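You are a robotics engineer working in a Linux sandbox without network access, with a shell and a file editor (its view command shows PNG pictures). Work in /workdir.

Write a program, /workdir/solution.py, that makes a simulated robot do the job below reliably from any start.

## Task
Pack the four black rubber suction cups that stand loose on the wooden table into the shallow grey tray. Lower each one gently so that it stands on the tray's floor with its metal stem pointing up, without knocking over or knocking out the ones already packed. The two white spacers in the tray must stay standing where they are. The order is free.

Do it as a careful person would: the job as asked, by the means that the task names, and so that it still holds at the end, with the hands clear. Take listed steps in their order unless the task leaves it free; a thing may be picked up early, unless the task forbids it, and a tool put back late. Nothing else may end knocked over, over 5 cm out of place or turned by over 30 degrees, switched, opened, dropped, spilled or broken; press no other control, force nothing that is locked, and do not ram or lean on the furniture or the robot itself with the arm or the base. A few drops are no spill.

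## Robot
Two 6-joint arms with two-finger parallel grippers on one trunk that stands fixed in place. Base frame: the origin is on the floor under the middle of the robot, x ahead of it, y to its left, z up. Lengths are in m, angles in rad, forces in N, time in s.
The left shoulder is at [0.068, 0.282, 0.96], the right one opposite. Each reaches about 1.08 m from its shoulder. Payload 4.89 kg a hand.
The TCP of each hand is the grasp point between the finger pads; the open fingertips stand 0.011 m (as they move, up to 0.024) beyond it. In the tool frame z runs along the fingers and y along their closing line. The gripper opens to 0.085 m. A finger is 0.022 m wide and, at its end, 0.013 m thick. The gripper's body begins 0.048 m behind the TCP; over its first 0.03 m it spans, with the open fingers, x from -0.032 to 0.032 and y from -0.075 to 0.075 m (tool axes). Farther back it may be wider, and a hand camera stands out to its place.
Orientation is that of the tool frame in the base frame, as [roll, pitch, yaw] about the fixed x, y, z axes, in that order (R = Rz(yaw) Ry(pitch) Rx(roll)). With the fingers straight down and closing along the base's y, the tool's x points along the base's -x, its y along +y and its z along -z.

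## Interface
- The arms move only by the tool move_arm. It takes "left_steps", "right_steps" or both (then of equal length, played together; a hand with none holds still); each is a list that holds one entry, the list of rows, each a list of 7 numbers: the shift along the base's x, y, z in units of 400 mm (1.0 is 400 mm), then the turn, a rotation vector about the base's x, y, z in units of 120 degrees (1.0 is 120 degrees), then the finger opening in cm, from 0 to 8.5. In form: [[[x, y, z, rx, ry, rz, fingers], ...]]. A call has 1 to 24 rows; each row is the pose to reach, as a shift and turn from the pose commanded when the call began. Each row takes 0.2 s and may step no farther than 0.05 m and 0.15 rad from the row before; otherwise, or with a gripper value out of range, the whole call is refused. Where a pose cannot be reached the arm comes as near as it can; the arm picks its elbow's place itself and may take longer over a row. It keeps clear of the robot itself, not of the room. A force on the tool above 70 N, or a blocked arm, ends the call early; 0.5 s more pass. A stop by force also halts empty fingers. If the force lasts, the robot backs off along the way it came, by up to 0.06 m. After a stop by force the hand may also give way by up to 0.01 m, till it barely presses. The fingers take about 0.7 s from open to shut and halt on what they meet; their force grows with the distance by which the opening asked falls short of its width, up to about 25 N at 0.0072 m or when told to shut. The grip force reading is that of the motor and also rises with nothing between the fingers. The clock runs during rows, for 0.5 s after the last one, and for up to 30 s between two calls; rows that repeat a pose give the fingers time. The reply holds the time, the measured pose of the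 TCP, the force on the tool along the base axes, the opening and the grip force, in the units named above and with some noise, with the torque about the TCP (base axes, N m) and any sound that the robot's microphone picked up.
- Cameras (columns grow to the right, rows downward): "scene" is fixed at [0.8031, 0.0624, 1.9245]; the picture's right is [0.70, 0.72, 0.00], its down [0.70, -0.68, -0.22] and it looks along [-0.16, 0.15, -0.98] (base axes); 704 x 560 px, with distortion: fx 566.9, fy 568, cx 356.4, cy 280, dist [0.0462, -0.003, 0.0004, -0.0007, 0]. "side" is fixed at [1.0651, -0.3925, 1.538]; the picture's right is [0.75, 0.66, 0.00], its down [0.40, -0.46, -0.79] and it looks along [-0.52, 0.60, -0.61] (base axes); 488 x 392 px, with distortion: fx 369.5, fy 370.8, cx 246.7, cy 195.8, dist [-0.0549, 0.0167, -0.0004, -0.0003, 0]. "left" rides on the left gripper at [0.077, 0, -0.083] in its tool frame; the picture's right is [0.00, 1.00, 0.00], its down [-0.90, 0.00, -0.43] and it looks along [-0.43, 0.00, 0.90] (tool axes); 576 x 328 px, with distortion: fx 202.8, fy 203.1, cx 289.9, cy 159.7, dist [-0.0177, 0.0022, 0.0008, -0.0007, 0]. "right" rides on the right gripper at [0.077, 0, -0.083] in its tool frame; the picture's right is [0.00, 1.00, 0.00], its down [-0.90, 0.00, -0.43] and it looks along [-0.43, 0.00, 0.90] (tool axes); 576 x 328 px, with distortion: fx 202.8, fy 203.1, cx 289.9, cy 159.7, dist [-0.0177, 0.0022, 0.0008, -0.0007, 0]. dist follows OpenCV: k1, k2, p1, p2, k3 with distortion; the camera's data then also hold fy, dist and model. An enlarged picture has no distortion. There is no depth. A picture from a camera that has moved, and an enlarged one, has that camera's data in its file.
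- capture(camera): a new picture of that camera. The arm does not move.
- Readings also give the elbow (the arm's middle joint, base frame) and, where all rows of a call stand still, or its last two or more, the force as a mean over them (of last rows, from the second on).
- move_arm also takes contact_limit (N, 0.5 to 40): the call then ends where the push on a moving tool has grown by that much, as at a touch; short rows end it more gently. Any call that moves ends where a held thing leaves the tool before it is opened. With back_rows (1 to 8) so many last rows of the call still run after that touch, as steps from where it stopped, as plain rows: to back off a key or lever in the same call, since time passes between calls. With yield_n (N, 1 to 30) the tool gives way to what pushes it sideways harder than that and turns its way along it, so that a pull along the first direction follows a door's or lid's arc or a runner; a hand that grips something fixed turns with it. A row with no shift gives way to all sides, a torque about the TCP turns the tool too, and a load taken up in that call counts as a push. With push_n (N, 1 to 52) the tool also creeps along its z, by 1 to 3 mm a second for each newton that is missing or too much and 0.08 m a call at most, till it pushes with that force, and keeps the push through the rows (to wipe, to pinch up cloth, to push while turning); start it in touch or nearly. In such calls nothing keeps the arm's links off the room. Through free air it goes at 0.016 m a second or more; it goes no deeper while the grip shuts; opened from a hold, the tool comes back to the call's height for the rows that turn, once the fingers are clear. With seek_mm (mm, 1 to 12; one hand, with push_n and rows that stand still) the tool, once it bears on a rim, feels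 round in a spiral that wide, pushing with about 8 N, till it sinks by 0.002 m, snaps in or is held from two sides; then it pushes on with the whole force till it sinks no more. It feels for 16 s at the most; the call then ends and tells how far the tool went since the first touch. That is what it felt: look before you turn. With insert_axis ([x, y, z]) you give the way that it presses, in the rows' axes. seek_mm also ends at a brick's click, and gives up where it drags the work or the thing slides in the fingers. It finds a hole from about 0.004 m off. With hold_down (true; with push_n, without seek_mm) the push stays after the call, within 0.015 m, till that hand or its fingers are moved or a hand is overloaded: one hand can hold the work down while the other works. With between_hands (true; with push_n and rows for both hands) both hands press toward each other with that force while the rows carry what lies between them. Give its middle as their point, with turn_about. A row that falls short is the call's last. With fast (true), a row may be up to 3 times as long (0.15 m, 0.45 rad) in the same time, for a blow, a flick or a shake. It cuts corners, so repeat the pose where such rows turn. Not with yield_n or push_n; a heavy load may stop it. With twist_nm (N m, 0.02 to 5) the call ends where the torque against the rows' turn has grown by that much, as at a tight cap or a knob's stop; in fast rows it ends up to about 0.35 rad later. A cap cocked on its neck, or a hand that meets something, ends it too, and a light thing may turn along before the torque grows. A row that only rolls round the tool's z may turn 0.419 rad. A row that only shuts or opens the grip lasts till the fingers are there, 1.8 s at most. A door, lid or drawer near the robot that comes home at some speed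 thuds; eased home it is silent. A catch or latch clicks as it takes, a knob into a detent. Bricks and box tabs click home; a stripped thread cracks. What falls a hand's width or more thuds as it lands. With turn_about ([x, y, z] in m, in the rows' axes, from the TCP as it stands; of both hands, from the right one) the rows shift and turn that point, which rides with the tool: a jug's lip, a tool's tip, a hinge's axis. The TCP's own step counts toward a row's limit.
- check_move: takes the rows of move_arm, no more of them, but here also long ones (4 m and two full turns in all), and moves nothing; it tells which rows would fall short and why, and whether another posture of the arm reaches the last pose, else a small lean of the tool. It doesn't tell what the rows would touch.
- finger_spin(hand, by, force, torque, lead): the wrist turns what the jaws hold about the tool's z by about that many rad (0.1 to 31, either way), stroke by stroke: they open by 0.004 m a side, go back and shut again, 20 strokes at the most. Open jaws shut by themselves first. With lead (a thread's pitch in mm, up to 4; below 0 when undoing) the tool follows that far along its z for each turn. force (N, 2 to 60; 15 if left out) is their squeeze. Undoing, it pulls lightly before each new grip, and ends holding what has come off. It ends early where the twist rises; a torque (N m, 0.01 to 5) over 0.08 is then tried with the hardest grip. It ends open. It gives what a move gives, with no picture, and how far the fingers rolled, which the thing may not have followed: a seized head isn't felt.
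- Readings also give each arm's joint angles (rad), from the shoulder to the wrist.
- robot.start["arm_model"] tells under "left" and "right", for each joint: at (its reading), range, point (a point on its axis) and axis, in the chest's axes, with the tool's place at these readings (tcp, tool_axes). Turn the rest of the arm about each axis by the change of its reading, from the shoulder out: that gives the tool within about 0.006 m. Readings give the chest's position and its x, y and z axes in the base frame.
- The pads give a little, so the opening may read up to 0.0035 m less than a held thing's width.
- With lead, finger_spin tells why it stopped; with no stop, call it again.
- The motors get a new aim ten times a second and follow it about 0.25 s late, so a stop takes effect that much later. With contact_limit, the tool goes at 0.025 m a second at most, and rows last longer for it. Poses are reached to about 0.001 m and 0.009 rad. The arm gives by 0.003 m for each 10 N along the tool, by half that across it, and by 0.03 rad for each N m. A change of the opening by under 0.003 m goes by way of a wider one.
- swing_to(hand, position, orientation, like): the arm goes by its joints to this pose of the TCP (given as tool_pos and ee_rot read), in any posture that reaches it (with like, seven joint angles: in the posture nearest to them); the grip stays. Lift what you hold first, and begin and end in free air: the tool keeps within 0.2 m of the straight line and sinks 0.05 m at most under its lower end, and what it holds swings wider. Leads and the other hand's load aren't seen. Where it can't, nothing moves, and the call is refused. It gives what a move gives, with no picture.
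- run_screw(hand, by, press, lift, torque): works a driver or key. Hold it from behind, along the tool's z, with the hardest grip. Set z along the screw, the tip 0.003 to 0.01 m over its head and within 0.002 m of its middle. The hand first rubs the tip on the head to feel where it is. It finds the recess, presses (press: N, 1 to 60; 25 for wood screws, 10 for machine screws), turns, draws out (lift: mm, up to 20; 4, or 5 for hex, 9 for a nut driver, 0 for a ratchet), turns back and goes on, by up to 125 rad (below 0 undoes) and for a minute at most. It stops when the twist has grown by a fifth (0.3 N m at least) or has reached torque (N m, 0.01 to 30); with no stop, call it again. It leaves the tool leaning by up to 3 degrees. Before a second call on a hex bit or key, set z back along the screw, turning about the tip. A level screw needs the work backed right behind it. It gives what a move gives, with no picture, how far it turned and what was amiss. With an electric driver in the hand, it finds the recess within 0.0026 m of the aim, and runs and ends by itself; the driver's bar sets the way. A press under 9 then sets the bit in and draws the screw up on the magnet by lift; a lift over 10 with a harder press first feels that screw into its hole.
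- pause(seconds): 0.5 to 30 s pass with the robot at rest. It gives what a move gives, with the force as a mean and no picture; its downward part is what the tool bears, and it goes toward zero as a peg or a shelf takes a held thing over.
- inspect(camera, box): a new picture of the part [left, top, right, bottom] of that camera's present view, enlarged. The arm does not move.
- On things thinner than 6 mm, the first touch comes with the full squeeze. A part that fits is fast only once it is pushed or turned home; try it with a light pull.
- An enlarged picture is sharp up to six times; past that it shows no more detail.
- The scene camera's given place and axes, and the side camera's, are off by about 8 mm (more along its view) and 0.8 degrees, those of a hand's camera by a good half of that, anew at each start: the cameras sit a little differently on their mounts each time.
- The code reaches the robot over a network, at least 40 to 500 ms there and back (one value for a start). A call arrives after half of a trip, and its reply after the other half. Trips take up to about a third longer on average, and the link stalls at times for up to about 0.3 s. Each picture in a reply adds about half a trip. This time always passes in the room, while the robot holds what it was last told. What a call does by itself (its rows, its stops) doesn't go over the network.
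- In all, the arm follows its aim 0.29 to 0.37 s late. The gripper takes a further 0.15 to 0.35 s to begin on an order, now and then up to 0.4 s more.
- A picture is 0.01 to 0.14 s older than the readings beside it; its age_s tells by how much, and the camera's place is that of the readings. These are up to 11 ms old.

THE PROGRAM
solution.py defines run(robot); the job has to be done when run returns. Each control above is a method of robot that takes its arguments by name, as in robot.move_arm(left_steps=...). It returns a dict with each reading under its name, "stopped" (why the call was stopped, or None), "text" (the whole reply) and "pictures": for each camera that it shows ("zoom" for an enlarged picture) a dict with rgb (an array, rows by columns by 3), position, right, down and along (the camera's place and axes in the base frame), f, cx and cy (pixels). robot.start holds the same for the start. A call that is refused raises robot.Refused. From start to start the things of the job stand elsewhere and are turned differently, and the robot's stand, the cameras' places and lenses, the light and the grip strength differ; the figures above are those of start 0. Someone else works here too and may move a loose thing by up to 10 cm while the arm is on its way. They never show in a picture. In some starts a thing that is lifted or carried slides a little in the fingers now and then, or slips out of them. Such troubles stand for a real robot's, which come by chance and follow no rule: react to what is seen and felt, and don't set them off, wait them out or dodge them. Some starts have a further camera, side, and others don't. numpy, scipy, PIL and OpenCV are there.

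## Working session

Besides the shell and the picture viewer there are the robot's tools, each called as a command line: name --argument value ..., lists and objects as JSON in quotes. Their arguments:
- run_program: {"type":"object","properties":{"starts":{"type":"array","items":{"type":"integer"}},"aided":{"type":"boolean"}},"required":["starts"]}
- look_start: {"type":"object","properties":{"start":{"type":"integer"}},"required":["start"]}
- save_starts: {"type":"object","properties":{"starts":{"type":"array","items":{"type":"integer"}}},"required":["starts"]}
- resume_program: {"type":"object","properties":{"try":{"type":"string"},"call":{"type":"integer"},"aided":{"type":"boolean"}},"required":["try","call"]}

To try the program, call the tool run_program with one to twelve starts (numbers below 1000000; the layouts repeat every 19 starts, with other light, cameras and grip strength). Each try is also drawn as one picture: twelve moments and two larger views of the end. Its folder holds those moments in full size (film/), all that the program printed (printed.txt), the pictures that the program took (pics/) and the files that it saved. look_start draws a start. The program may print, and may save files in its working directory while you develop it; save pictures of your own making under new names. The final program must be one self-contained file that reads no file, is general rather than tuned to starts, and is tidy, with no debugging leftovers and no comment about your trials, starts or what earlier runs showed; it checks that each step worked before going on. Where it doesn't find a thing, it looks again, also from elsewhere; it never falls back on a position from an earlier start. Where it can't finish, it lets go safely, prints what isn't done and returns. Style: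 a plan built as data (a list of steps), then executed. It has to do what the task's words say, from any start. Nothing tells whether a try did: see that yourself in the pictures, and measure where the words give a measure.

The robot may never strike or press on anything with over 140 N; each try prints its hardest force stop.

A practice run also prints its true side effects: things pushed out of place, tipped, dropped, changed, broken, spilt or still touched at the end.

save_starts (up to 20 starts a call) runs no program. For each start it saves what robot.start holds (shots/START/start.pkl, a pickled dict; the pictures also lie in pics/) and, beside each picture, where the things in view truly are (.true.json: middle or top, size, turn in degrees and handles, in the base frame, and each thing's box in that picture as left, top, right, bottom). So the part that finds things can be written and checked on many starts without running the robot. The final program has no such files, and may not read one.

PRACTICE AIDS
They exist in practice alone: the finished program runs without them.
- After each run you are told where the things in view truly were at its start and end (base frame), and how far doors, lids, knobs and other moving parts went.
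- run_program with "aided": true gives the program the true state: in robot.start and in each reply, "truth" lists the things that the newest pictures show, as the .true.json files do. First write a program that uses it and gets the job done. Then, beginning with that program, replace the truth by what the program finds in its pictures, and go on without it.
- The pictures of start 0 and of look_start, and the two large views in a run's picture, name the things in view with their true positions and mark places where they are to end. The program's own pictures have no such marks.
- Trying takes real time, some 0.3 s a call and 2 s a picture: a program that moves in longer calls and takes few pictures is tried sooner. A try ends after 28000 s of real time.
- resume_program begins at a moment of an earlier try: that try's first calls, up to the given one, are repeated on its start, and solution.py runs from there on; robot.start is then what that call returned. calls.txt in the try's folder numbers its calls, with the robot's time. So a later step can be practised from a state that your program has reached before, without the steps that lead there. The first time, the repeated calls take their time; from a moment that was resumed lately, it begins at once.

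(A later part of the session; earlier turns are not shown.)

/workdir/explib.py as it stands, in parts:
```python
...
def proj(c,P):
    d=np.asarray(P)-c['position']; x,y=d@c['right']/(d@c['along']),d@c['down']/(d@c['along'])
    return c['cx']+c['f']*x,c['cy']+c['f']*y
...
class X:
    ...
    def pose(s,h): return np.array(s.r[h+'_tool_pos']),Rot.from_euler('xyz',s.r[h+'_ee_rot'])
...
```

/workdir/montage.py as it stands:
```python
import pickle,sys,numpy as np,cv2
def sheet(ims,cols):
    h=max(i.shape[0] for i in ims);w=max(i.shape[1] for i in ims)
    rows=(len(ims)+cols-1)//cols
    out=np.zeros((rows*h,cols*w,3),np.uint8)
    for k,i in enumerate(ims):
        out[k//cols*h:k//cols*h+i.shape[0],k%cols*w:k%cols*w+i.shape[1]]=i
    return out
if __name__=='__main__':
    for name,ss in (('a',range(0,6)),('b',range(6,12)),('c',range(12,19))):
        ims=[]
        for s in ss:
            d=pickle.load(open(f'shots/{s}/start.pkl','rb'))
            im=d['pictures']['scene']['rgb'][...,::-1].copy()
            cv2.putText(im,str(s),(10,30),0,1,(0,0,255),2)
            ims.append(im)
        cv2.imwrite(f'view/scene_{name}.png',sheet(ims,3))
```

View /workdir/view/a.png

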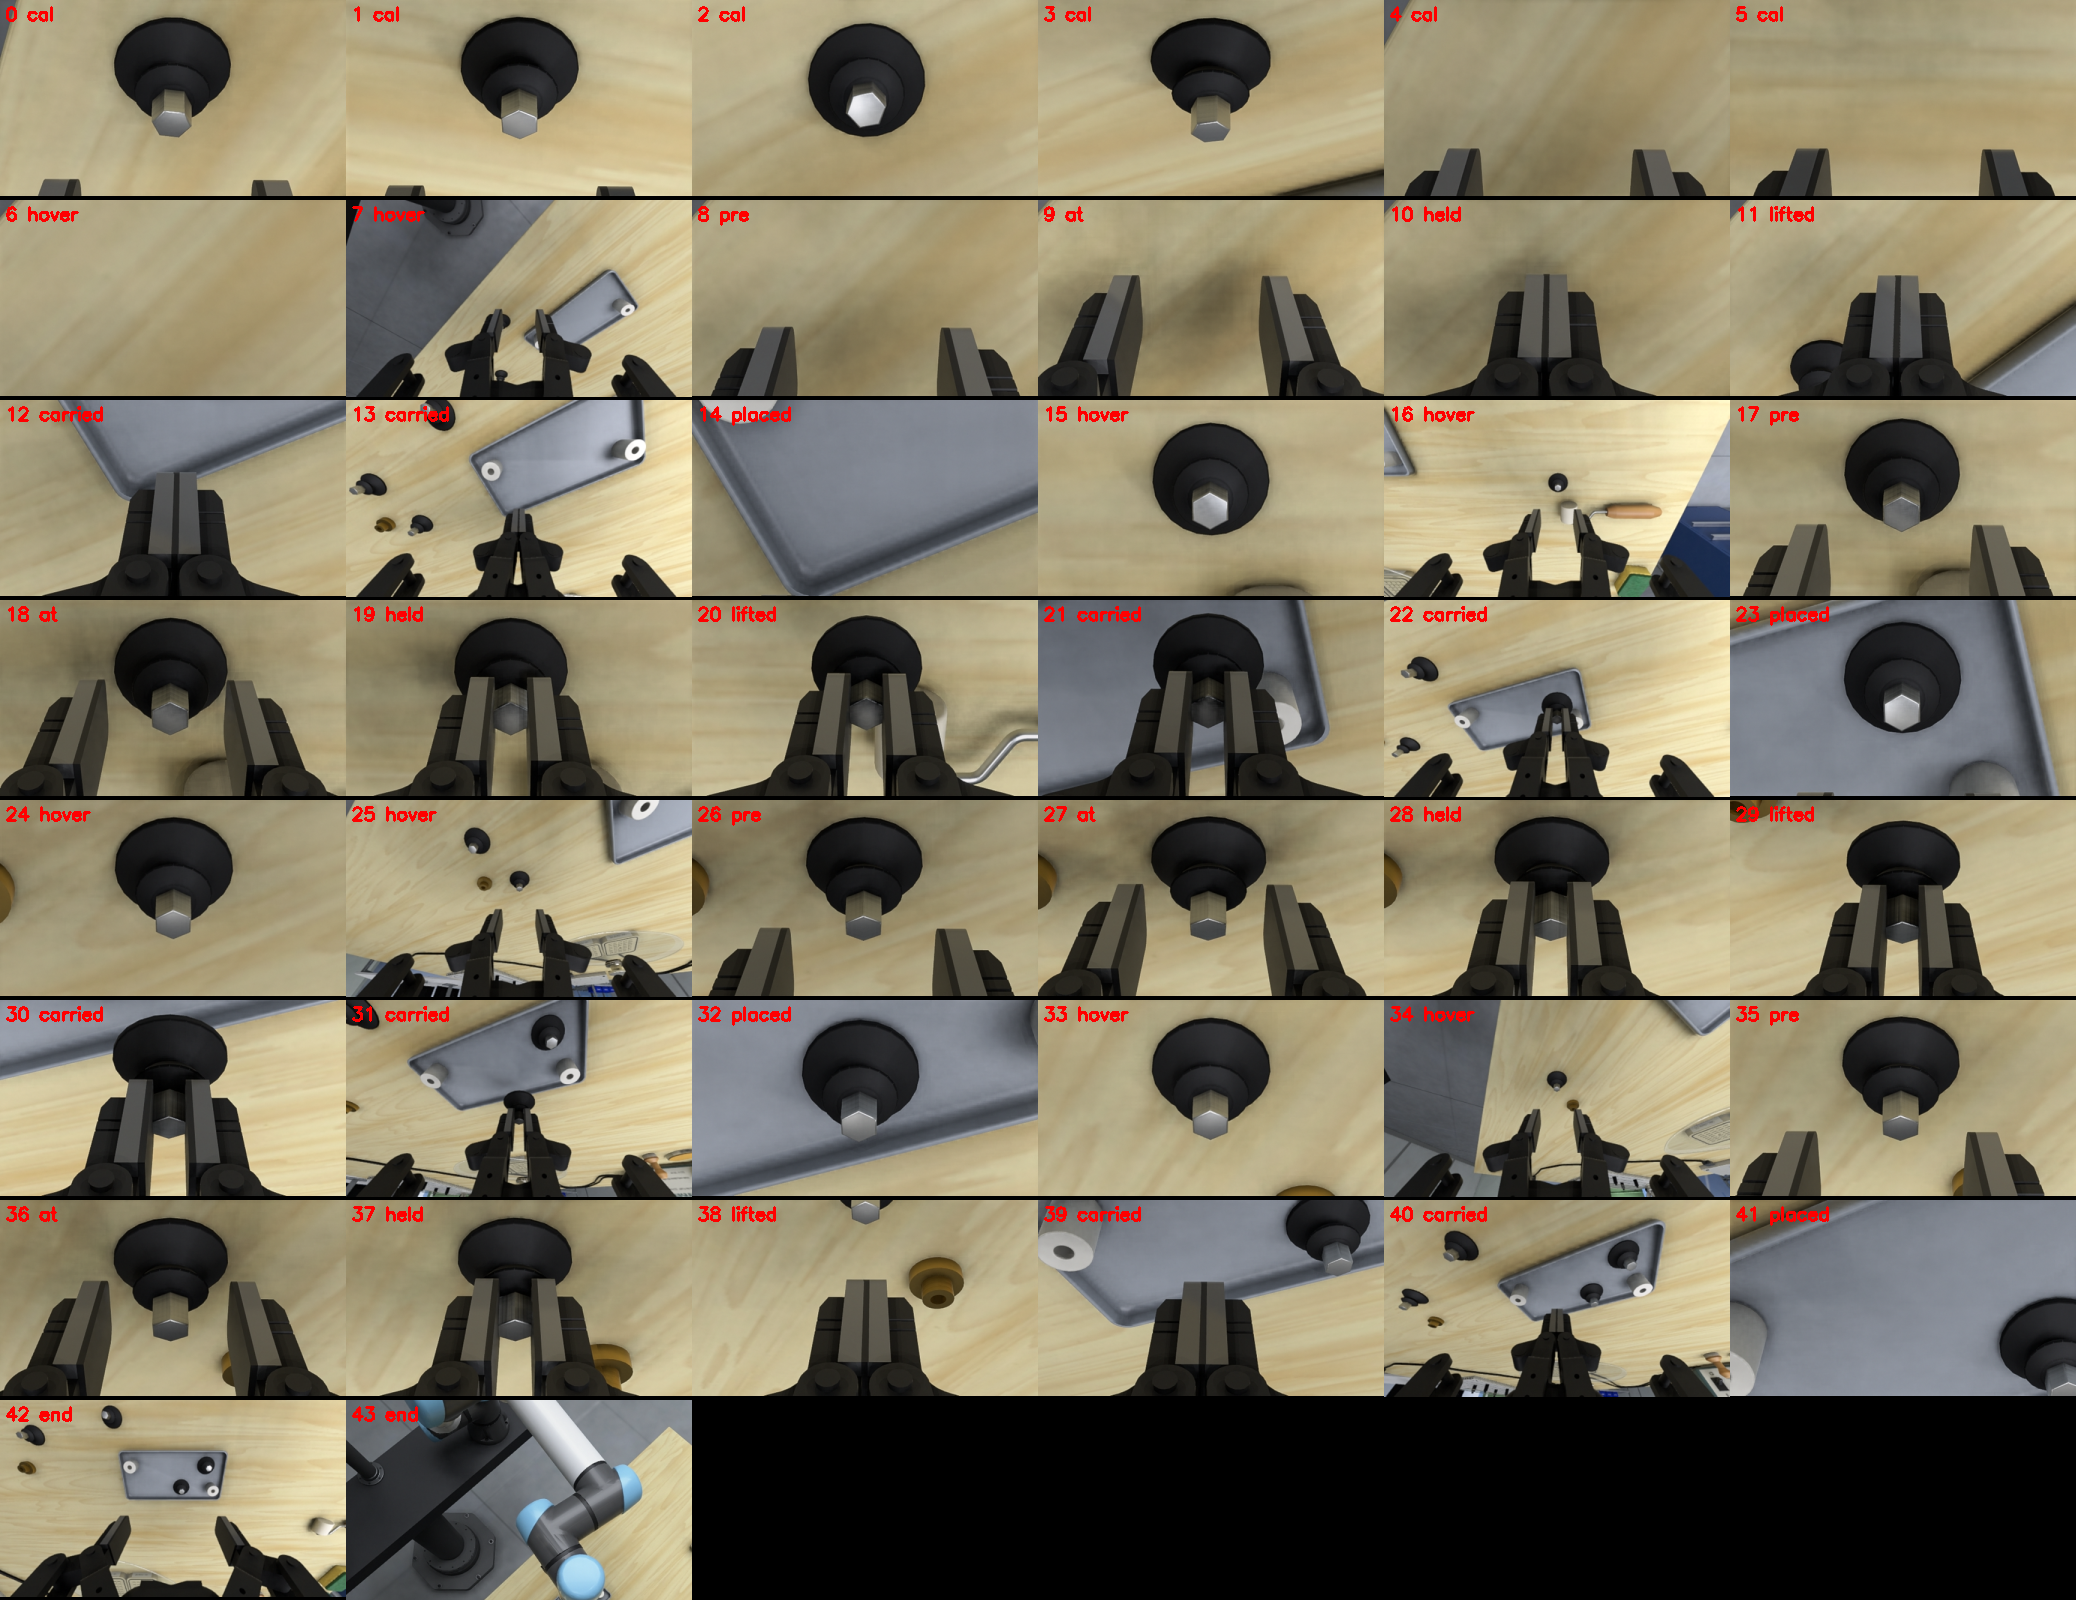

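```bash
cd /workdir; mkdir -p src; cat > src/a_head.py <<'E'
"""Pack four suction cups into the tray, stems up.

The fixed cameras give a rough map of the table. The hand cameras, calibrated on the
spot, measure each cup and the tray. A cup is held by two flats of its hexagonal stem,
carried low around the other things and lowered until it is felt to stand. The plan is
a list of steps; each checks its result, and after a setback the table is surveyed
again and a new plan is built.
"""
from dataclasses import dataclass, replace
from itertools import product

import cv2
import numpy as np
from scipy import ndimage
from scipy.optimize import least_squares, minimize
from scipy.spatial.transform import Rotation

# Sizes of the things (m). A cup's heights are measured from the middle of its foot.
CUP_COUNT = 4
CUP_RADIUS = 0.0189
CUP_HEIGHT = 0.028
SKIRT = [(CUP_RADIUS, 0.0), (CUP_RADIUS, 0.0015), (0.008, 0.009)]
BELLOWS = [(0.008, 0.010), (0.0115, 0.0125), (0.0115, 0.0138), (0.007, 0.018)]
STEM = [(0.006, 0.018), (0.006, 0.0275), (0.0055, CUP_HEIGHT)]
LYING_TILT = np.radians(116)
TRAY_HALF = np.array([0.110, 0.055])
TRAY_CORNER = 0.010
TRAY_WALL = 0.003
TRAY_FLOOR = 0.004
TRAY_RIM = 0.014
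SPACER_COUNT = 2
SPACER_RADIUS = 0.012
SPACER_HEIGHT = 0.025

UP = np.array([0.0, 0.0, 1.0])


class Setback(Exception):
    """A step did not have the result it should have."""


# ---------------------------------------------------------------- geometry

def unit(vector):
    return vector / np.linalg.norm(vector)


def heading(angle):
    return np.array([np.cos(angle), np.sin(angle), 0.0])


def turn(rotation_vector):
    return Rotation.from_rotvec(rotation_vector).as_matrix()


def gap(a, b):
    """Level distance between two points."""
    return float(np.hypot(a[0] - b[0], a[1] - b[1]))


def lathe(profile, sides):
    """Corner points of the solid that a list of (radius, height) sweeps round z."""
    angles = np.linspace(0, 2 * np.pi, sides, endpoint=False)
    return np.array([[r * np.cos(a), r * np.sin(a), z] for r, z in profile for a in angles])


def hull(pixels):
    return pixels[cv2.convexHull(pixels.astype(np.float32), returnPoints=False)[:, 0]]


def outside(polygon, pixels):
    """Signed distance of pixels from a convex polygon, above zero outside it."""
    sides = np.roll(polygon, -1, axis=0) - polygon
    normals = np.stack([sides[:, 1], -sides[:, 0]], axis=1)
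    normals /= np.linalg.norm(normals, axis=1, keepdims=True)
    return (pixels @ normals.T - (polygon * normals).sum(axis=1)).max(axis=1)


@dataclass
class Pose:
    """A place and three axes (columns). A cup's z is its stem, its x a corner of the stem."""
    point: np.ndarray
    axes: np.ndarray

    def __matmul__(self, other):
        return Pose(self.carry(other.point), self.axes @ other.axes)

    def inverse(self):
        return Pose(-self.axes.T @ self.point, self.axes.T)

    def carry(self, points):
        return points @ self.axes.T + self.point

    def shifted(self, shift):
        return Pose(self.point + shift, self.axes)

    def nudged(self, six):
        """Shifted and turned in its own axes."""
        return self @ Pose(six[:3], turn(six[3:]))

    @property
    def tilt(self):
        return float(np.arccos(np.clip(self.axes[2, 2], -1, 1)))


CUP_PARTS = [lathe(SKIRT, 48), lathe(BELLOWS, 24), lathe(STEM, 6)]
CUP_MIDDLE = 0.008 * UP
E
cat > src/b_vision.py <<'E'


# ---------------------------------------------------------------- pictures

class View:
    """A picture with its camera. mount_error corrects the camera's given pose."""

    def __init__(self, picture, mount_error=np.zeros(6)):
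        axes = np.column_stack([picture[key] for key in ("right", "down", "along")])
        self.given = Pose(np.array(picture["position"], float), Rotation.from_matrix(axes).as_matrix())
        self.pose = self.given.nudged(mount_error)
        self.rgb = np.asarray(picture["rgb"], np.float32)
        self.size = np.array(self.rgb.shape[1::-1])
        self.focus = np.array([picture["f"], picture.get("fy", picture["f"])], float)
        self.centre = np.array([picture["cx"], picture["cy"]], float)
        self.dist = np.array(picture.get("dist", np.zeros(5)), float)

    def project(self, points):
        local = (points - self.pose.point) @ self.pose.axes
        depth = np.maximum(local[..., 2], 1e-3)
        x, y = np.clip(local[..., 0] / depth, -3, 3), np.clip(local[..., 1] / depth, -3, 3)
        k1, k2, p1, p2, k3 = self.dist
        r2 = x * x + y * y
        bend = 1 + r2 * (k1 + r2 * (k2 + r2 * k3))
        bent = np.stack([x * bend + 2 * p1 * x * y + p2 * (r2 + 2 * x * x),
                         y * bend + 2 * p2 * x * y + p1 * (r2 + 2 * y * y)], axis=-1)
        return np.where((r2 < 4)[..., None], bent * self.focus + self.centre, -1e4)

    def ray(self, pixel):
        """Direction through a pixel, one unit long along the camera's axis."""
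        bent = ((np.asarray(pixel, float) - self.centre) / self.focus).reshape(1, 1, 2)
        return self.pose.axes @ np.append(cv2.undistortPoints(bent, np.eye(3), self.dist), 1)

    def on_level(self, pixel, height):
        ray = self.ray(pixel)
        return self.pose.point + ray * (height - self.pose.point[2]) / ray[2]

    def scale(self, point):
        """Pixels for each metre at a point."""
        return self.focus[0] / max((point - self.pose.point) @ self.pose.axes[:, 2], 1e-3)

    def shows(self, pixels, border=0):
        return ((pixels >= border) & (pixels <= self.size - 1 - border)).all(axis=-1)


def sample(image, pixels):
    """Values of a one-channel image at pixels (column, row)."""
    return ndimage.map_coordinates(image, [pixels[..., 1], pixels[..., 0]], order=1, mode="nearest")


def edges(image):
    """Edge points to a fraction of a pixel, with the directions in which the image rises."""
    smooth = cv2.GaussianBlur(image, (0, 0), 1.0)
    gradient = np.stack(np.gradient(smooth)[::-1], axis=-1)
    strength = np.linalg.norm(gradient, axis=-1)
    rows, columns = np.nonzero(strength > 0.03)
    points = np.stack([columns, rows], axis=1).astype(float)
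    here = strength[rows, columns]
    rising = gradient[rows, columns] / here[:, None]
    before, after = sample(strength, points - rising), sample(strength, points + rising)
    peak = (here > before) & (here >= after)
    offset = 0.5 * (before - after)[peak] / (before - 2 * here + after)[peak]
    return points[peak] + offset[:, None] * rising[peak], rising[peak]


def robust_fit(misses, start, steps, widths):
    """Least squares that heeds ever fewer far-off points, by the given widths."""
    for width in widths:
        start = least_squares(misses, start, x_scale=steps, loss="arctan", f_scale=width, max_nfev=25).x
    return start


# ---------------------------------------------------------------- finding cups

def cup_outlines(view, cup):
    return [hull(view.project(cup.carry(part))) for part in CUP_PARTS]


def stem_in_front(view, cup):
    return unit(view.pose.point - cup.point) @ cup.axes[:, 2] > 0


def rubber_distance(view, cup, pixels):
    """Signed distance (m) of pixels from the black part of a cup's image."""
    skirt, bellows, stem = (outside(outline, pixels) for outline in cup_outlines(view, cup))
    distance = np.minimum(skirt, bellows)
    if stem_in_front(view, cup):
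        distance = np.maximum(distance, -stem)
    return distance / view.scale(cup.point)


def resting_poses():
    """Ways in which a cup can come to rest: standing, leaning on something, or lying."""
    poses = [Pose(np.zeros(3), np.eye(3))]
    for tilt, count in ((np.radians(25), 6), (np.radians(60), 8), (LYING_TILT, 12)):
        for angle in np.linspace(0, 2 * np.pi, count, endpoint=False):
            poses.append(Pose(CUP_RADIUS * np.sin(tilt) * UP, turn(tilt * heading(angle))))
    return poses


class CupFinder:
    """Fits the cup's shape to the black rubber in an enlarged picture."""
    COARSE = 1000  # pixels for each metre in the rough search

    def __init__(self, view):
        self.view = view
        value = view.rgb.max(axis=2) / np.percentile(view.rgb.max(axis=2), 70)
        self.dark = np.clip((0.58 - value) / 0.22, 0, 1)
        points, rising = edges(np.minimum(value, 1.0))
        inner, outer = sample(value, points - 3 * rising), sample(value, points + 3 * rising)
        self.edges = points[(inner < 0.45) & (outer > 1.6 * inner) & (outer > 0.33)]

    def rough(self, cup, reach):
        """The cup moved across the picture to where it covers the dark best, and a score."""
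        shrink = self.COARSE / self.view.scale(cup.point)
        dark = cv2.resize(self.dark, None, fx=shrink, fy=shrink, interpolation=cv2.INTER_AREA)
        middle = self.view.project(cup.carry(CUP_MIDDLE))
        half = 32
        masks = np.zeros((3, 2 * half + 1, 2 * half + 1), np.uint8)
        for mask, outline in zip(masks, cup_outlines(self.view, cup)):
            cv2.fillConvexPoly(mask, np.int32(16 * ((outline - middle) * shrink + half)), 1, shift=4)
        rubber = (masks[0] | masks[1]) & (1 - masks[2] * stem_in_front(self.view, cup))
        around = cv2.dilate(masks.max(axis=0), np.ones((7, 7), np.uint8)) - rubber
        template = np.float32(rubber / rubber.sum() - around / around.sum())
        score = cv2.filter2D(dark, -1, template, borderType=cv2.BORDER_CONSTANT)
        rows, columns = np.indices(score.shape)
        pixels = (np.stack([columns, rows], axis=-1) + 0.5) / shrink - 0.5
        score[np.linalg.norm(pixels - middle, axis=-1) * shrink > reach * self.COARSE] = -1
        best = np.unravel_index(score.argmax(), score.shape)
        old = cup.carry(CUP_MIDDLE)
        return score[best], cup.shifted(self.view.on_level(pixels[best], old[2]) - old)

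    def refine(self, cup, free, widths):
        """The cup fitted to the edges; free lists which of Pose.nudged's six may change."""
        near = self.edges[np.abs(rubber_distance(self.view, cup, self.edges)) < 3 * widths[0]]
        if len(near) < 30:
            return cup
        near = near[::1 + len(near) // 400]
        spread = np.eye(6)[:, free]
        depth = np.linalg.norm(cup.point - self.view.pose.point)
        steps = np.array([0.01 * depth] * 3 + [0.05] * 3)[free]

        def misses(change):
            return 1000 * rubber_distance(self.view, cup.nudged(spread @ change), near)

        return cup.nudged(spread @ robust_fit(misses, np.zeros(len(free)), steps, 1000 * np.array(widths)))

    def quality(self, cup):
        """Share of the cup's outline that has an edge on it, times the darkness inside."""
        scale = self.view.scale(cup.point)
        middle = self.view.project(cup.carry(CUP_MIDDLE))
        steps = np.linspace(-0.026, 0.026, 105) * scale
        pixels = middle + np.stack(np.meshgrid(steps, steps), axis=-1).reshape(-1, 2)
        distance = rubber_distance(self.view, cup, pixels)
        outline, inside = pixels[np.abs(distance) < 0.0001], pixels[distance < -0.001]
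        if not len(outline) or not len(inside) or not len(self.edges):
            return 0.0
        misses = np.linalg.norm(outline[:, None] - self.edges, axis=-1).min(axis=1)
        return float(np.mean(misses < 0.0004 * scale + 0.5) * sample(self.dark, inside).mean())

    def fitted(self, cup, free):
        cup = self.refine(cup, free, [0.002, 0.0006])
        tries = [self.refine(cup.nudged(np.array([0, 0, 0, 0, 0, spin])), free + [5], [0.0005, 0.0002])
                 for spin in (0, np.pi / 9, -np.pi / 9)]
        return max(((self.quality(one), one) for one in tries), key=lambda pair: pair[0])

    def find(self, spot, reach):
        """The cup within reach of a spot on its support, as (quality, pose)."""
        standing, *others = [self.rough(pose.shifted(spot), reach) for pose in resting_poses()]
        best = self.fitted(standing[1], [0, 1, 2])
        if best[0] < 0.85:
            others.sort(key=lambda pair: -pair[0])
            tipped = max((self.fitted(cup, [0, 1, 2, 3, 4]) for _, cup in [standing] + others[:4]),
                         key=lambda pair: pair[0])
            if tipped[0] > best[0] + 0.08:
                return tipped
        return best
E
cat > t_fit.py <<'E'
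import sys,pickle,time
exec(open('src/a_head.py').read()+open('src/b_vision.py').read())
from montage import sheet
def overlay(v,cup,txt,w=300):
    im=(255*(v.rgb[...,::-1]/255.)**.7).astype(np.uint8).copy()
    if cup is not None:
        for o,c in zip(cup_outlines(v,cup),((0,0,255),(0,255,0),(255,0,255))): cv2.polylines(im,[np.int32(o*16)],True,c,1,cv2.LINE_AA,4)
        u=np.int32(v.project(cup.carry(CUP_MIDDLE)));k=int(.032*v.scale(cup.point))
        im=cv2.copyMakeBorder(im,k,k,k,k,0);u=np.clip(u,0,v.size);im=im[u[1]:u[1]+2*k,u[0]:u[0]+2*k]
    im=cv2.resize(im,(w,w));cv2.putText(im,txt,(3,15),0,.45,(255,0,0),1);return im
if __name__=='__main__':
    L=pickle.load(open('runs/003_start0/log.pkl','rb'));ims=[];S=[]
    for i,e in enumerate(L):
        if 'zoom' not in e['r']['pictures'] or i in(5,6,8,9,10,12,14): continue
        v=View(e['r']['pictures']['zoom']);t=time.time()
        q,c=CupFinder(v).find(e['P']-[.003,.003,.014],.02)
        yaw=np.degrees(np.arctan2(c.axes[1,0],c.axes[0,0]))
        print(i,e['tag'],'%.2f'%q,np.round(1000*(c.point-e['P']+[0,0,.014]),1),'tilt %.0f yaw %.1f t %.2f'%(np.degrees(c.tilt),(yaw-30)%60,time.time()-t))
        ims.append(overlay(v,c,f'{i} {q:.2f}',220));S.append((i,v.given,v.given.inverse()@c,e['P']-[0,0,.014]))
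    cv2.imwrite('view/a.png',sheet(ims,8))
    pickle.dump([(i,g.point,g.axes,c.point,P) for i,g,c,P in S],open('sight.pkl','wb'))
E
python3 t_fit.py
```

```text
0 cal 0.99 [-1.1  0.8 -1.1] tilt 0 yaw 42.9 t 1.14
1 cal 0.93 [-0.7 -0.2 -1.3] tilt 0 yaw 45.8 t 1.31
2 cal 0.93 [-0.9  0.3 -1.7] tilt 0 yaw 42.4 t 1.38
3 cal 1.00 [-1.1  0.6 -1. ] tilt 0 yaw 43.2 t 1.02
4 cal 0.00 [-3.1 15.7 -0. ] tilt 0 yaw 30.0 t 7.97
11 lifted 0.26 [ 0.9 -8.4 29.7] tilt 60 yaw 51.7 t 9.48
15 hover 0.93 [-0.9 -0.  -1.9] tilt 0 yaw 31.5 t 0.87
17 pre 0.94 [-1.1 -0.1 -1.7] tilt 0 yaw 33.1 t 1.04
18 at 0.98 [-1.4 -0.3 -1.3] tilt 0 yaw 31.9 t 0.84
19 held 0.62 [-1.3 -1.9 -1.5] tilt 0 yaw 32.8 t 8.71
20 lifted 0.63 [-1.8  1.  -3.9] tilt 0 yaw 51.7 t 8.73
21 carried 0.56 [-2.9 -0.2 -3.8] tilt 0 yaw 52.2 t 8.71
23 placed 0.93 [-1.4  0.2 -1.9] tilt 0 yaw 16.1 t 0.97
24 hover 0.98 [-1.   0.6 -1. ] tilt 0 yaw 1.0 t 1.18
26 pre 1.00 [-1.6  0.2 -1.3] tilt 0 yaw 59.6 t 1.04
27 at 1.00 [-1.3  0.1 -1.6] tilt 0 yaw 1.4 t 0.84
28 held 0.73 [-1.8 -0.6 -1.7] tilt 0 yaw 6.4 t 7.11
29 lifted 0.74 [ 0.  -0.  -1.6] tilt 0 yaw 50.3 t 7.30
30 carried 0.74 [-1.6 -0.4 -2.8] tilt 0 yaw 9.3 t 8.69
32 placed 0.98 [ 0.3 -1.7 -1.2] tilt 0 yaw 12.0 t 0.86
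33 hover 1.00 [-0.8  0.6 -0.7] tilt 0 yaw 29.7 t 1.20
35 pre 1.00 [-1.4  0.7 -1.3] tilt 0 yaw 30.5 t 1.02
36 at 1.00 [-1.5  0.8 -1.5] tilt 0 yaw 30.2 t 0.79
37 held 0.67 [-2.   0.3 -1.7] tilt 0 yaw 50.1 t 8.20
38 lifted 0.23 [ 14.7 -28.2   0.2] tilt 0 yaw 0.7 t 9.45
39 carried 0.35 [ 31.7 -16.8  -2.6] tilt 0 yaw 47.4 t 10.41<string>:75: RuntimeWarning: invalid value encountered in divide
Traceback (most recent call last):
  File "/workdir/t_fit.py", line 16, in <module>
    q,c=CupFinder(v).find(e['P']-[.003,.003,.014],.02)
        ~~~~~~~~~~~~~~~~~^^^^^^^^^^^^^^^^^^^^^^^^^^^^^
  File "<string>", line 277, in find
  File "<string>", line 270, in fitted
  File "<string>", line 253, in refine
  File "<string>", line 176, in robust_fit
ValueError: array must not contain infs or NaNs
```

View /workdir/view/a.png

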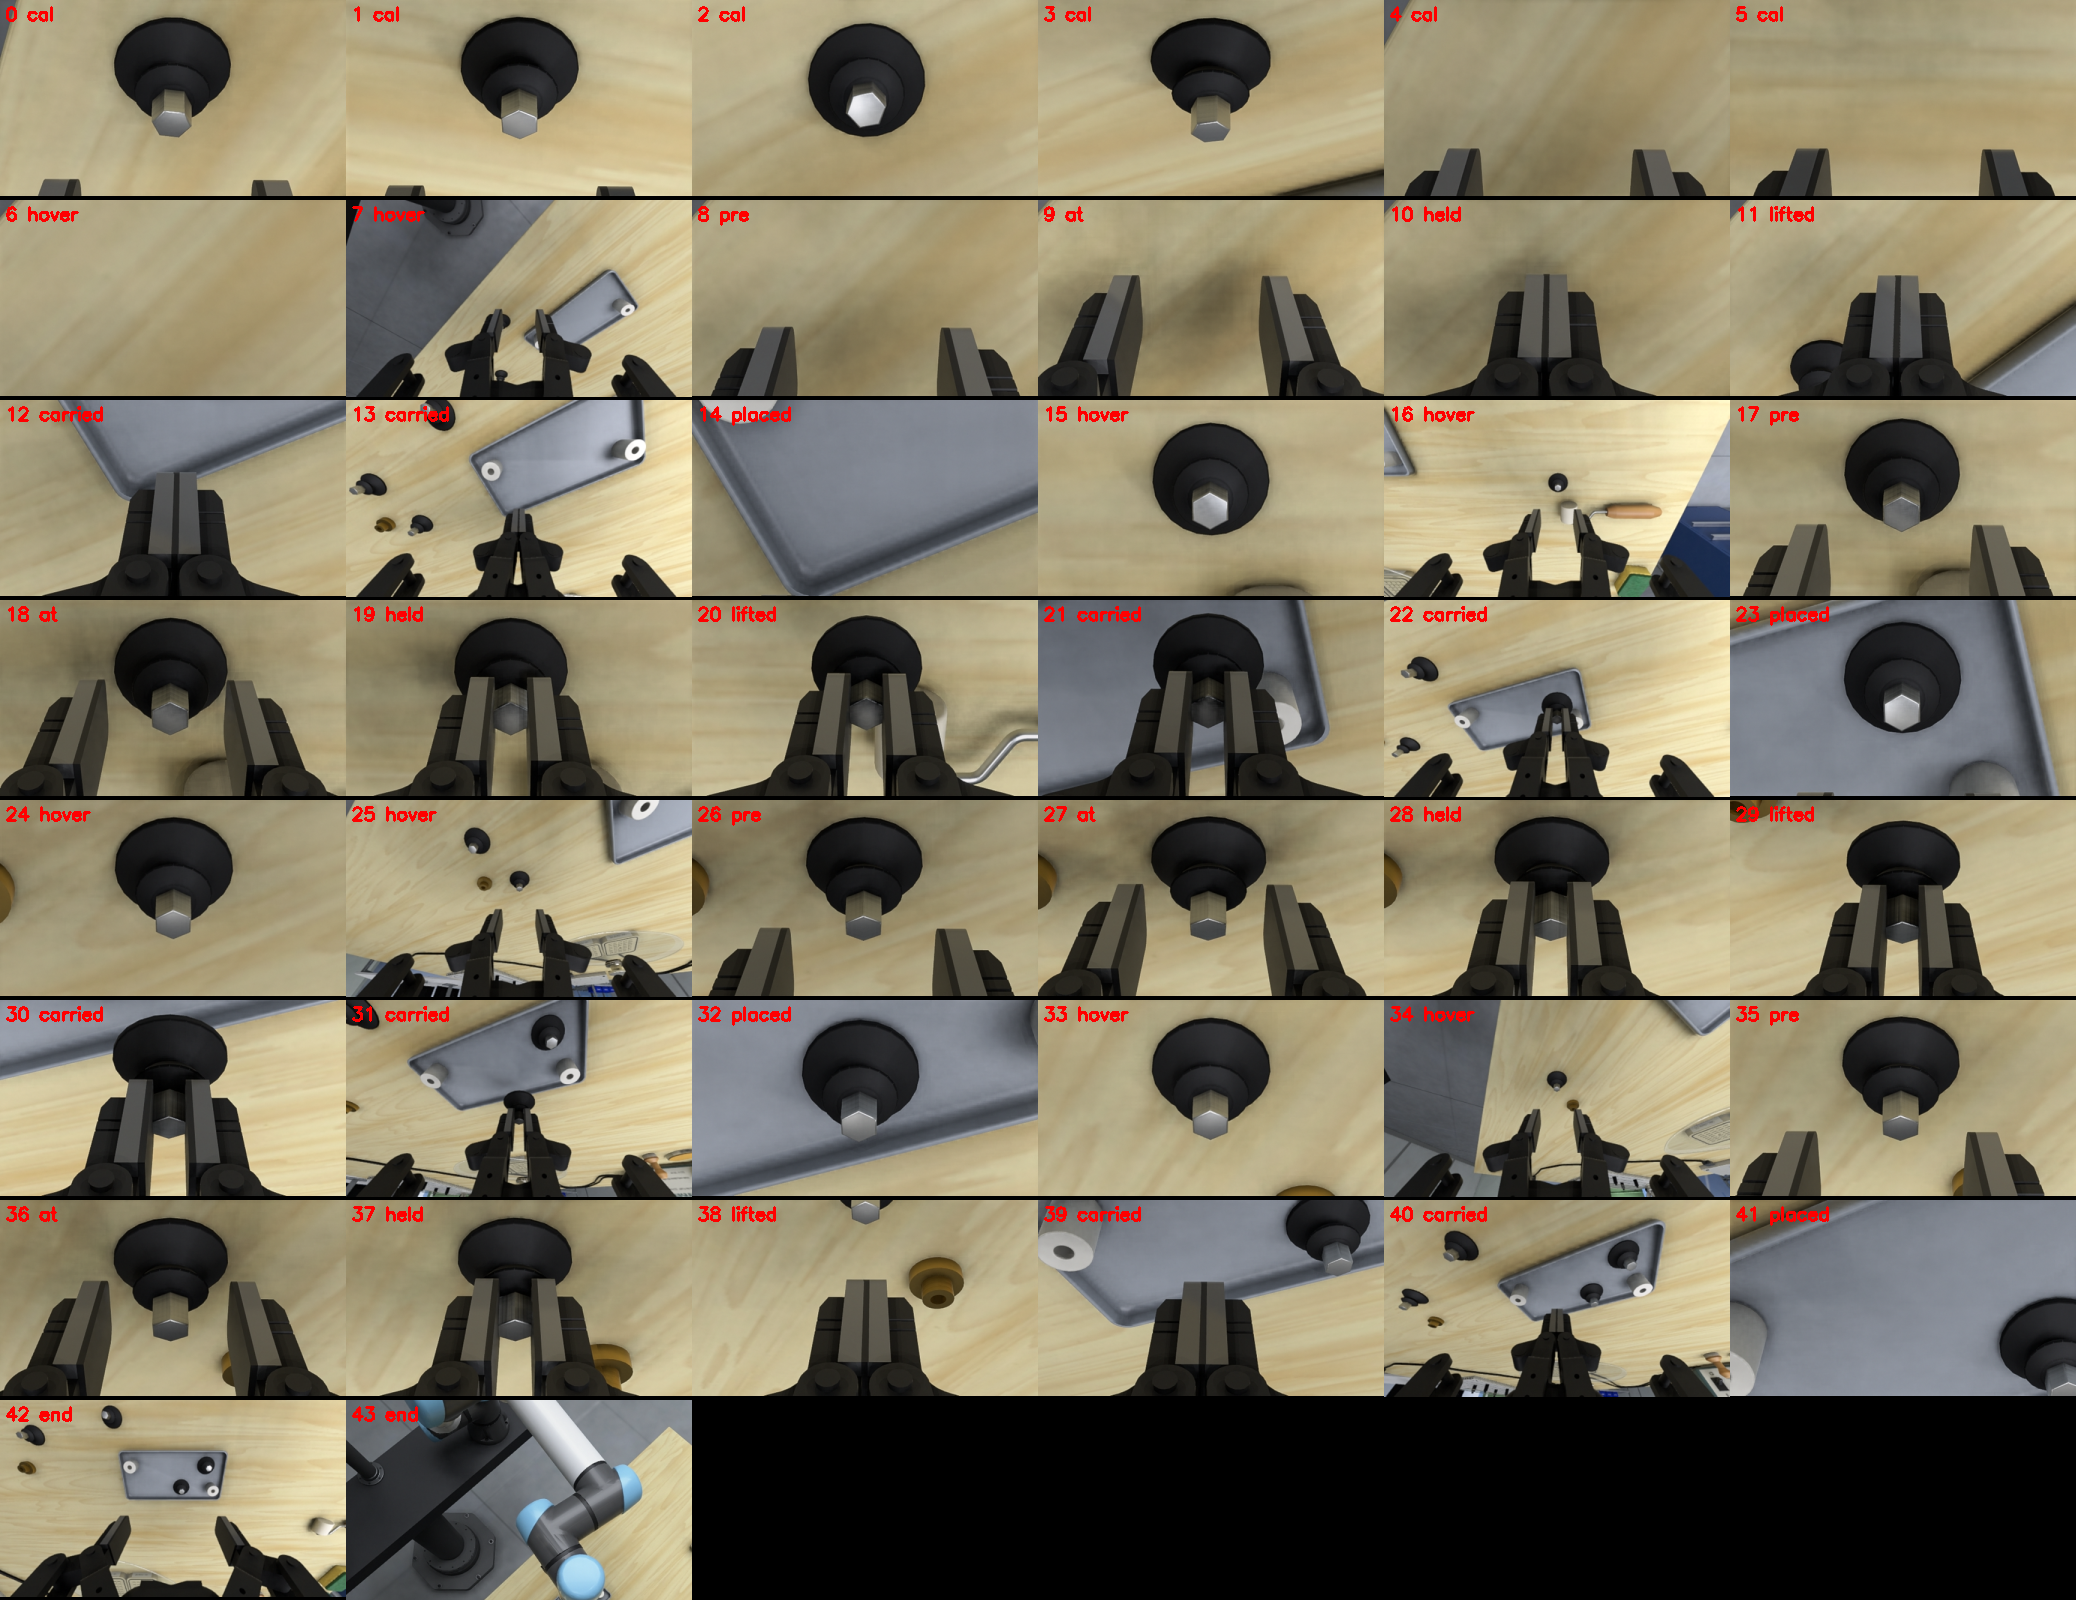

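```bash
cd /workdir; python3 - <<'E'
s=open('src/b_vision.py').read()
a=s.index('def robust_fit'); b=s.index('# ---------------------------------------------------------------- finding cups')
s=s[:a]+'''def robust_fit(misses, steps, widths, rounds=3):
    """Least squares from zero that heeds ever fewer far-off points, by the given widths."""
    change = np.zeros(len(steps))
    for width in np.repeat(widths, rounds):
        now = misses(change)
        slopes = np.stack([misses(change + 0.01 * step) - now for step in np.diag(steps)], axis=1) / 0.01
        weighted = slopes.T / (1 + (now / width) ** 2) ** 2
        move = np.linalg.solve(weighted @ slopes + 0.1 * width ** 2 * np.eye(len(steps)), -weighted @ now)
        change += steps * move / max(1.0, np.abs(move).max())
    return change


'''+s[b:]
s=s.replace('''        steps = np.array([0.01 * depth] * 3 + [0.05] * 3)[free]
''','''        steps = np.array([0.03 * depth] * 3 + [0.15] * 3)[free]
''').replace('return 1000 * rubber_distance','return rubber_distance').replace('robust_fit(misses, np.zeros(len(free)), steps, 1000 * np.array(widths))','robust_fit(misses, steps, widths)')
open('src/b_vision.py','w').write(s)
s=open('src/a_head.py').read()
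s=s.replace('''    normals /= np.linalg.norm(normals, axis=1, keepdims=True)
''','''    normals /= np.linalg.norm(normals, axis=1, keepdims=True) + 1e-9
''')
open('src/a_head.py','w').write(s)
E
OMP_NUM_THREADS=1 python3 t_fit.py | grep -vE "held|lifted|carried"; cat > t_ba.py <<'E'
import pickle
exec(open('src/a_head.py').read())
S=pickle.load(open('sight.pkl','rb'))
for use in([0,1,2,3],[0,1,2],[24,26,27,0,1,3]):
  def res(x):
    out=[]
    for i,p,A,c,P in S:
        if i in use: out+=list((Pose(p,A).nudged(x[:6]).carry(c)-(x[6:9] if i<4 else [*x[9:11],x[8]]))/.0003)
    return np.r_[out,x[:3]/.004,x[3:6]/.008]
  s=least_squares(res,np.r_[np.zeros(6),S[0][4],.758,-.104],x_scale=.001);x=s.x
  print(use,np.round(x[:6]*1000,1),np.round(x[6:],4),np.round(s.fun*.3,2));print(np.round(np.sqrt(np.diag(np.linalg.inv(s.jac.T@s.jac+1e-6*np.eye(11))))*1000,2))
  print([ (i,*np.round(1000*(Pose(p,A).nudged(x[:6]).carry(c)-P),1).tolist()) for i,p,A,c,P in S if i in(15,17,18,24,26,27,33,35,36)])
E
python3 t_ba.py
```

```text
0 cal 0.99 [-1.1  0.7 -1.1] tilt 0 yaw 43.9 t 0.46
1 cal 0.95 [-0.7 -0.2 -1.4] tilt 0 yaw 46.5 t 0.45
2 cal 0.92 [-0.9  0.3 -1.7] tilt 0 yaw 34.2 t 0.43
3 cal 1.00 [-1.   0.6 -1.1] tilt 0 yaw 34.5 t 0.39
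4 cal 0.00 [-3.1 15.7 -0. ] tilt 0 yaw 30.0 t 1.56
15 hover 0.93 [-1.  -0.  -1.9] tilt 0 yaw 31.4 t 0.41
17 pre 0.95 [-1.1 -0.1 -1.7] tilt 0 yaw 32.5 t 0.38
18 at 0.98 [-1.4 -0.3 -1.4] tilt 0 yaw 32.1 t 0.44
23 placed 0.95 [-1.4  0.2 -1.8] tilt 0 yaw 15.7 t 0.39
24 hover 1.00 [-1.   0.6 -1. ] tilt 0 yaw 1.8 t 0.31
26 pre 1.00 [-1.6  0.2 -1.3] tilt 0 yaw 1.1 t 0.30
27 at 1.00 [-1.4  0.1 -1.6] tilt 0 yaw 55.0 t 0.31
32 placed 0.98 [ 0.3 -1.7 -1.2] tilt 0 yaw 11.9 t 0.43
33 hover 1.00 [-0.8  0.6 -0.7] tilt 0 yaw 29.7 t 0.43
35 pre 1.00 [-1.4  0.7 -1.3] tilt 0 yaw 30.6 t 0.46
36 at 1.00 [-1.5  0.8 -1.5] tilt 0 yaw 30.4 t 0.41
41 placed 0.00 [-39.3   3.2  59.5] tilt 0 yaw 6.3 t 1.43
[0, 1, 2, 3] [ 0.8 -0.5  0.6 -1.5 -1.1 -1.2] [ 0.6025  0.1337  0.9181  0.758  -0.104 ] [-0.01  0.04  0.23 -0.07 -0.29 -0.08 -0.03  0.   -0.46  0.12  0.25  0.31
  0.06 -0.04  0.04 -0.06 -0.04 -0.04]
[1.15e+00 1.57e+00 6.40e-01 5.83e+00 5.47e+00 7.73e+00 3.10e-01 3.20e-01
 8.70e-01 1.00e+06 1.00e+06]
[(15, -0.8, 0.5, -2.5), (17, -1.1, 0.5, -2.3), (18, -1.4, 0.3, -2.0), (24, -0.4, 0.9, -1.6), (26, -1.0, 0.7, -1.9), (27, -0.8, 0.6, -2.2), (33, -0.2, 0.6, -1.3), (35, -0.7, 0.8, -1.9), (36, -0.8, 1.0, -2.1)]
[0, 1, 2] [ 1.  -0.6  0.8 -1.9 -1.9 -0.8] [ 0.6026  0.1336  0.9178  0.758  -0.104 ] [ 0.02  0.04  0.34 -0.02 -0.12  0.03 -0.    0.08 -0.38  0.08 -0.05  0.06
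 -0.07 -0.07 -0.03]
[1.17e+00 2.11e+00 1.13e+00 6.56e+00 5.54e+00 7.74e+00 3.20e-01 3.30e-01
 1.53e+00 1.00e+06 1.00e+06]
[(15, -0.8, 0.5, -2.7), (17, -1.1, 0.6, -2.5), (18, -1.4, 0.4, -2.2), (24, -0.3, 0.8, -1.7), (26, -0.9, 0.7, -2.1), (27, -0.7, 0.6, -2.3), (33, -0.1, 0.5, -1.5), (35, -0.6, 0.7, -2.1), (36, -0.7, 0.9, -2.3)]
[24, 26, 27, 0, 1, 3] [ 1.5  0.6  0.7  3.  -4.5 -3.3] [ 0.6026  0.1336  0.9183  0.7575 -0.1034] [-0.07 -0.06  0.13 -0.01 -0.17 -0.18  0.08  0.23  0.24  0.05  0.1   0.17
 -0.2  -0.01 -0.08  0.15 -0.09 -0.28  0.11  0.04  0.05  0.11 -0.17 -0.12]
[0.97 1.2  1.05 3.87 4.81 7.37 0.32 0.32 1.43 0.37 0.37]
[(15, -0.8, 0.4, -2.5), (17, -0.8, 0.6, -2.4), (18, -1.0, 0.6, -2.0), (24, -0.5, 0.7, -1.5), (26, -0.7, 0.6, -1.8), (27, -0.4, 0.5, -2.0), (33, -0.3, 0.5, -1.3), (35, -0.5, 0.6, -1.8), (36, -0.4, 0.7, -1.9)]
```

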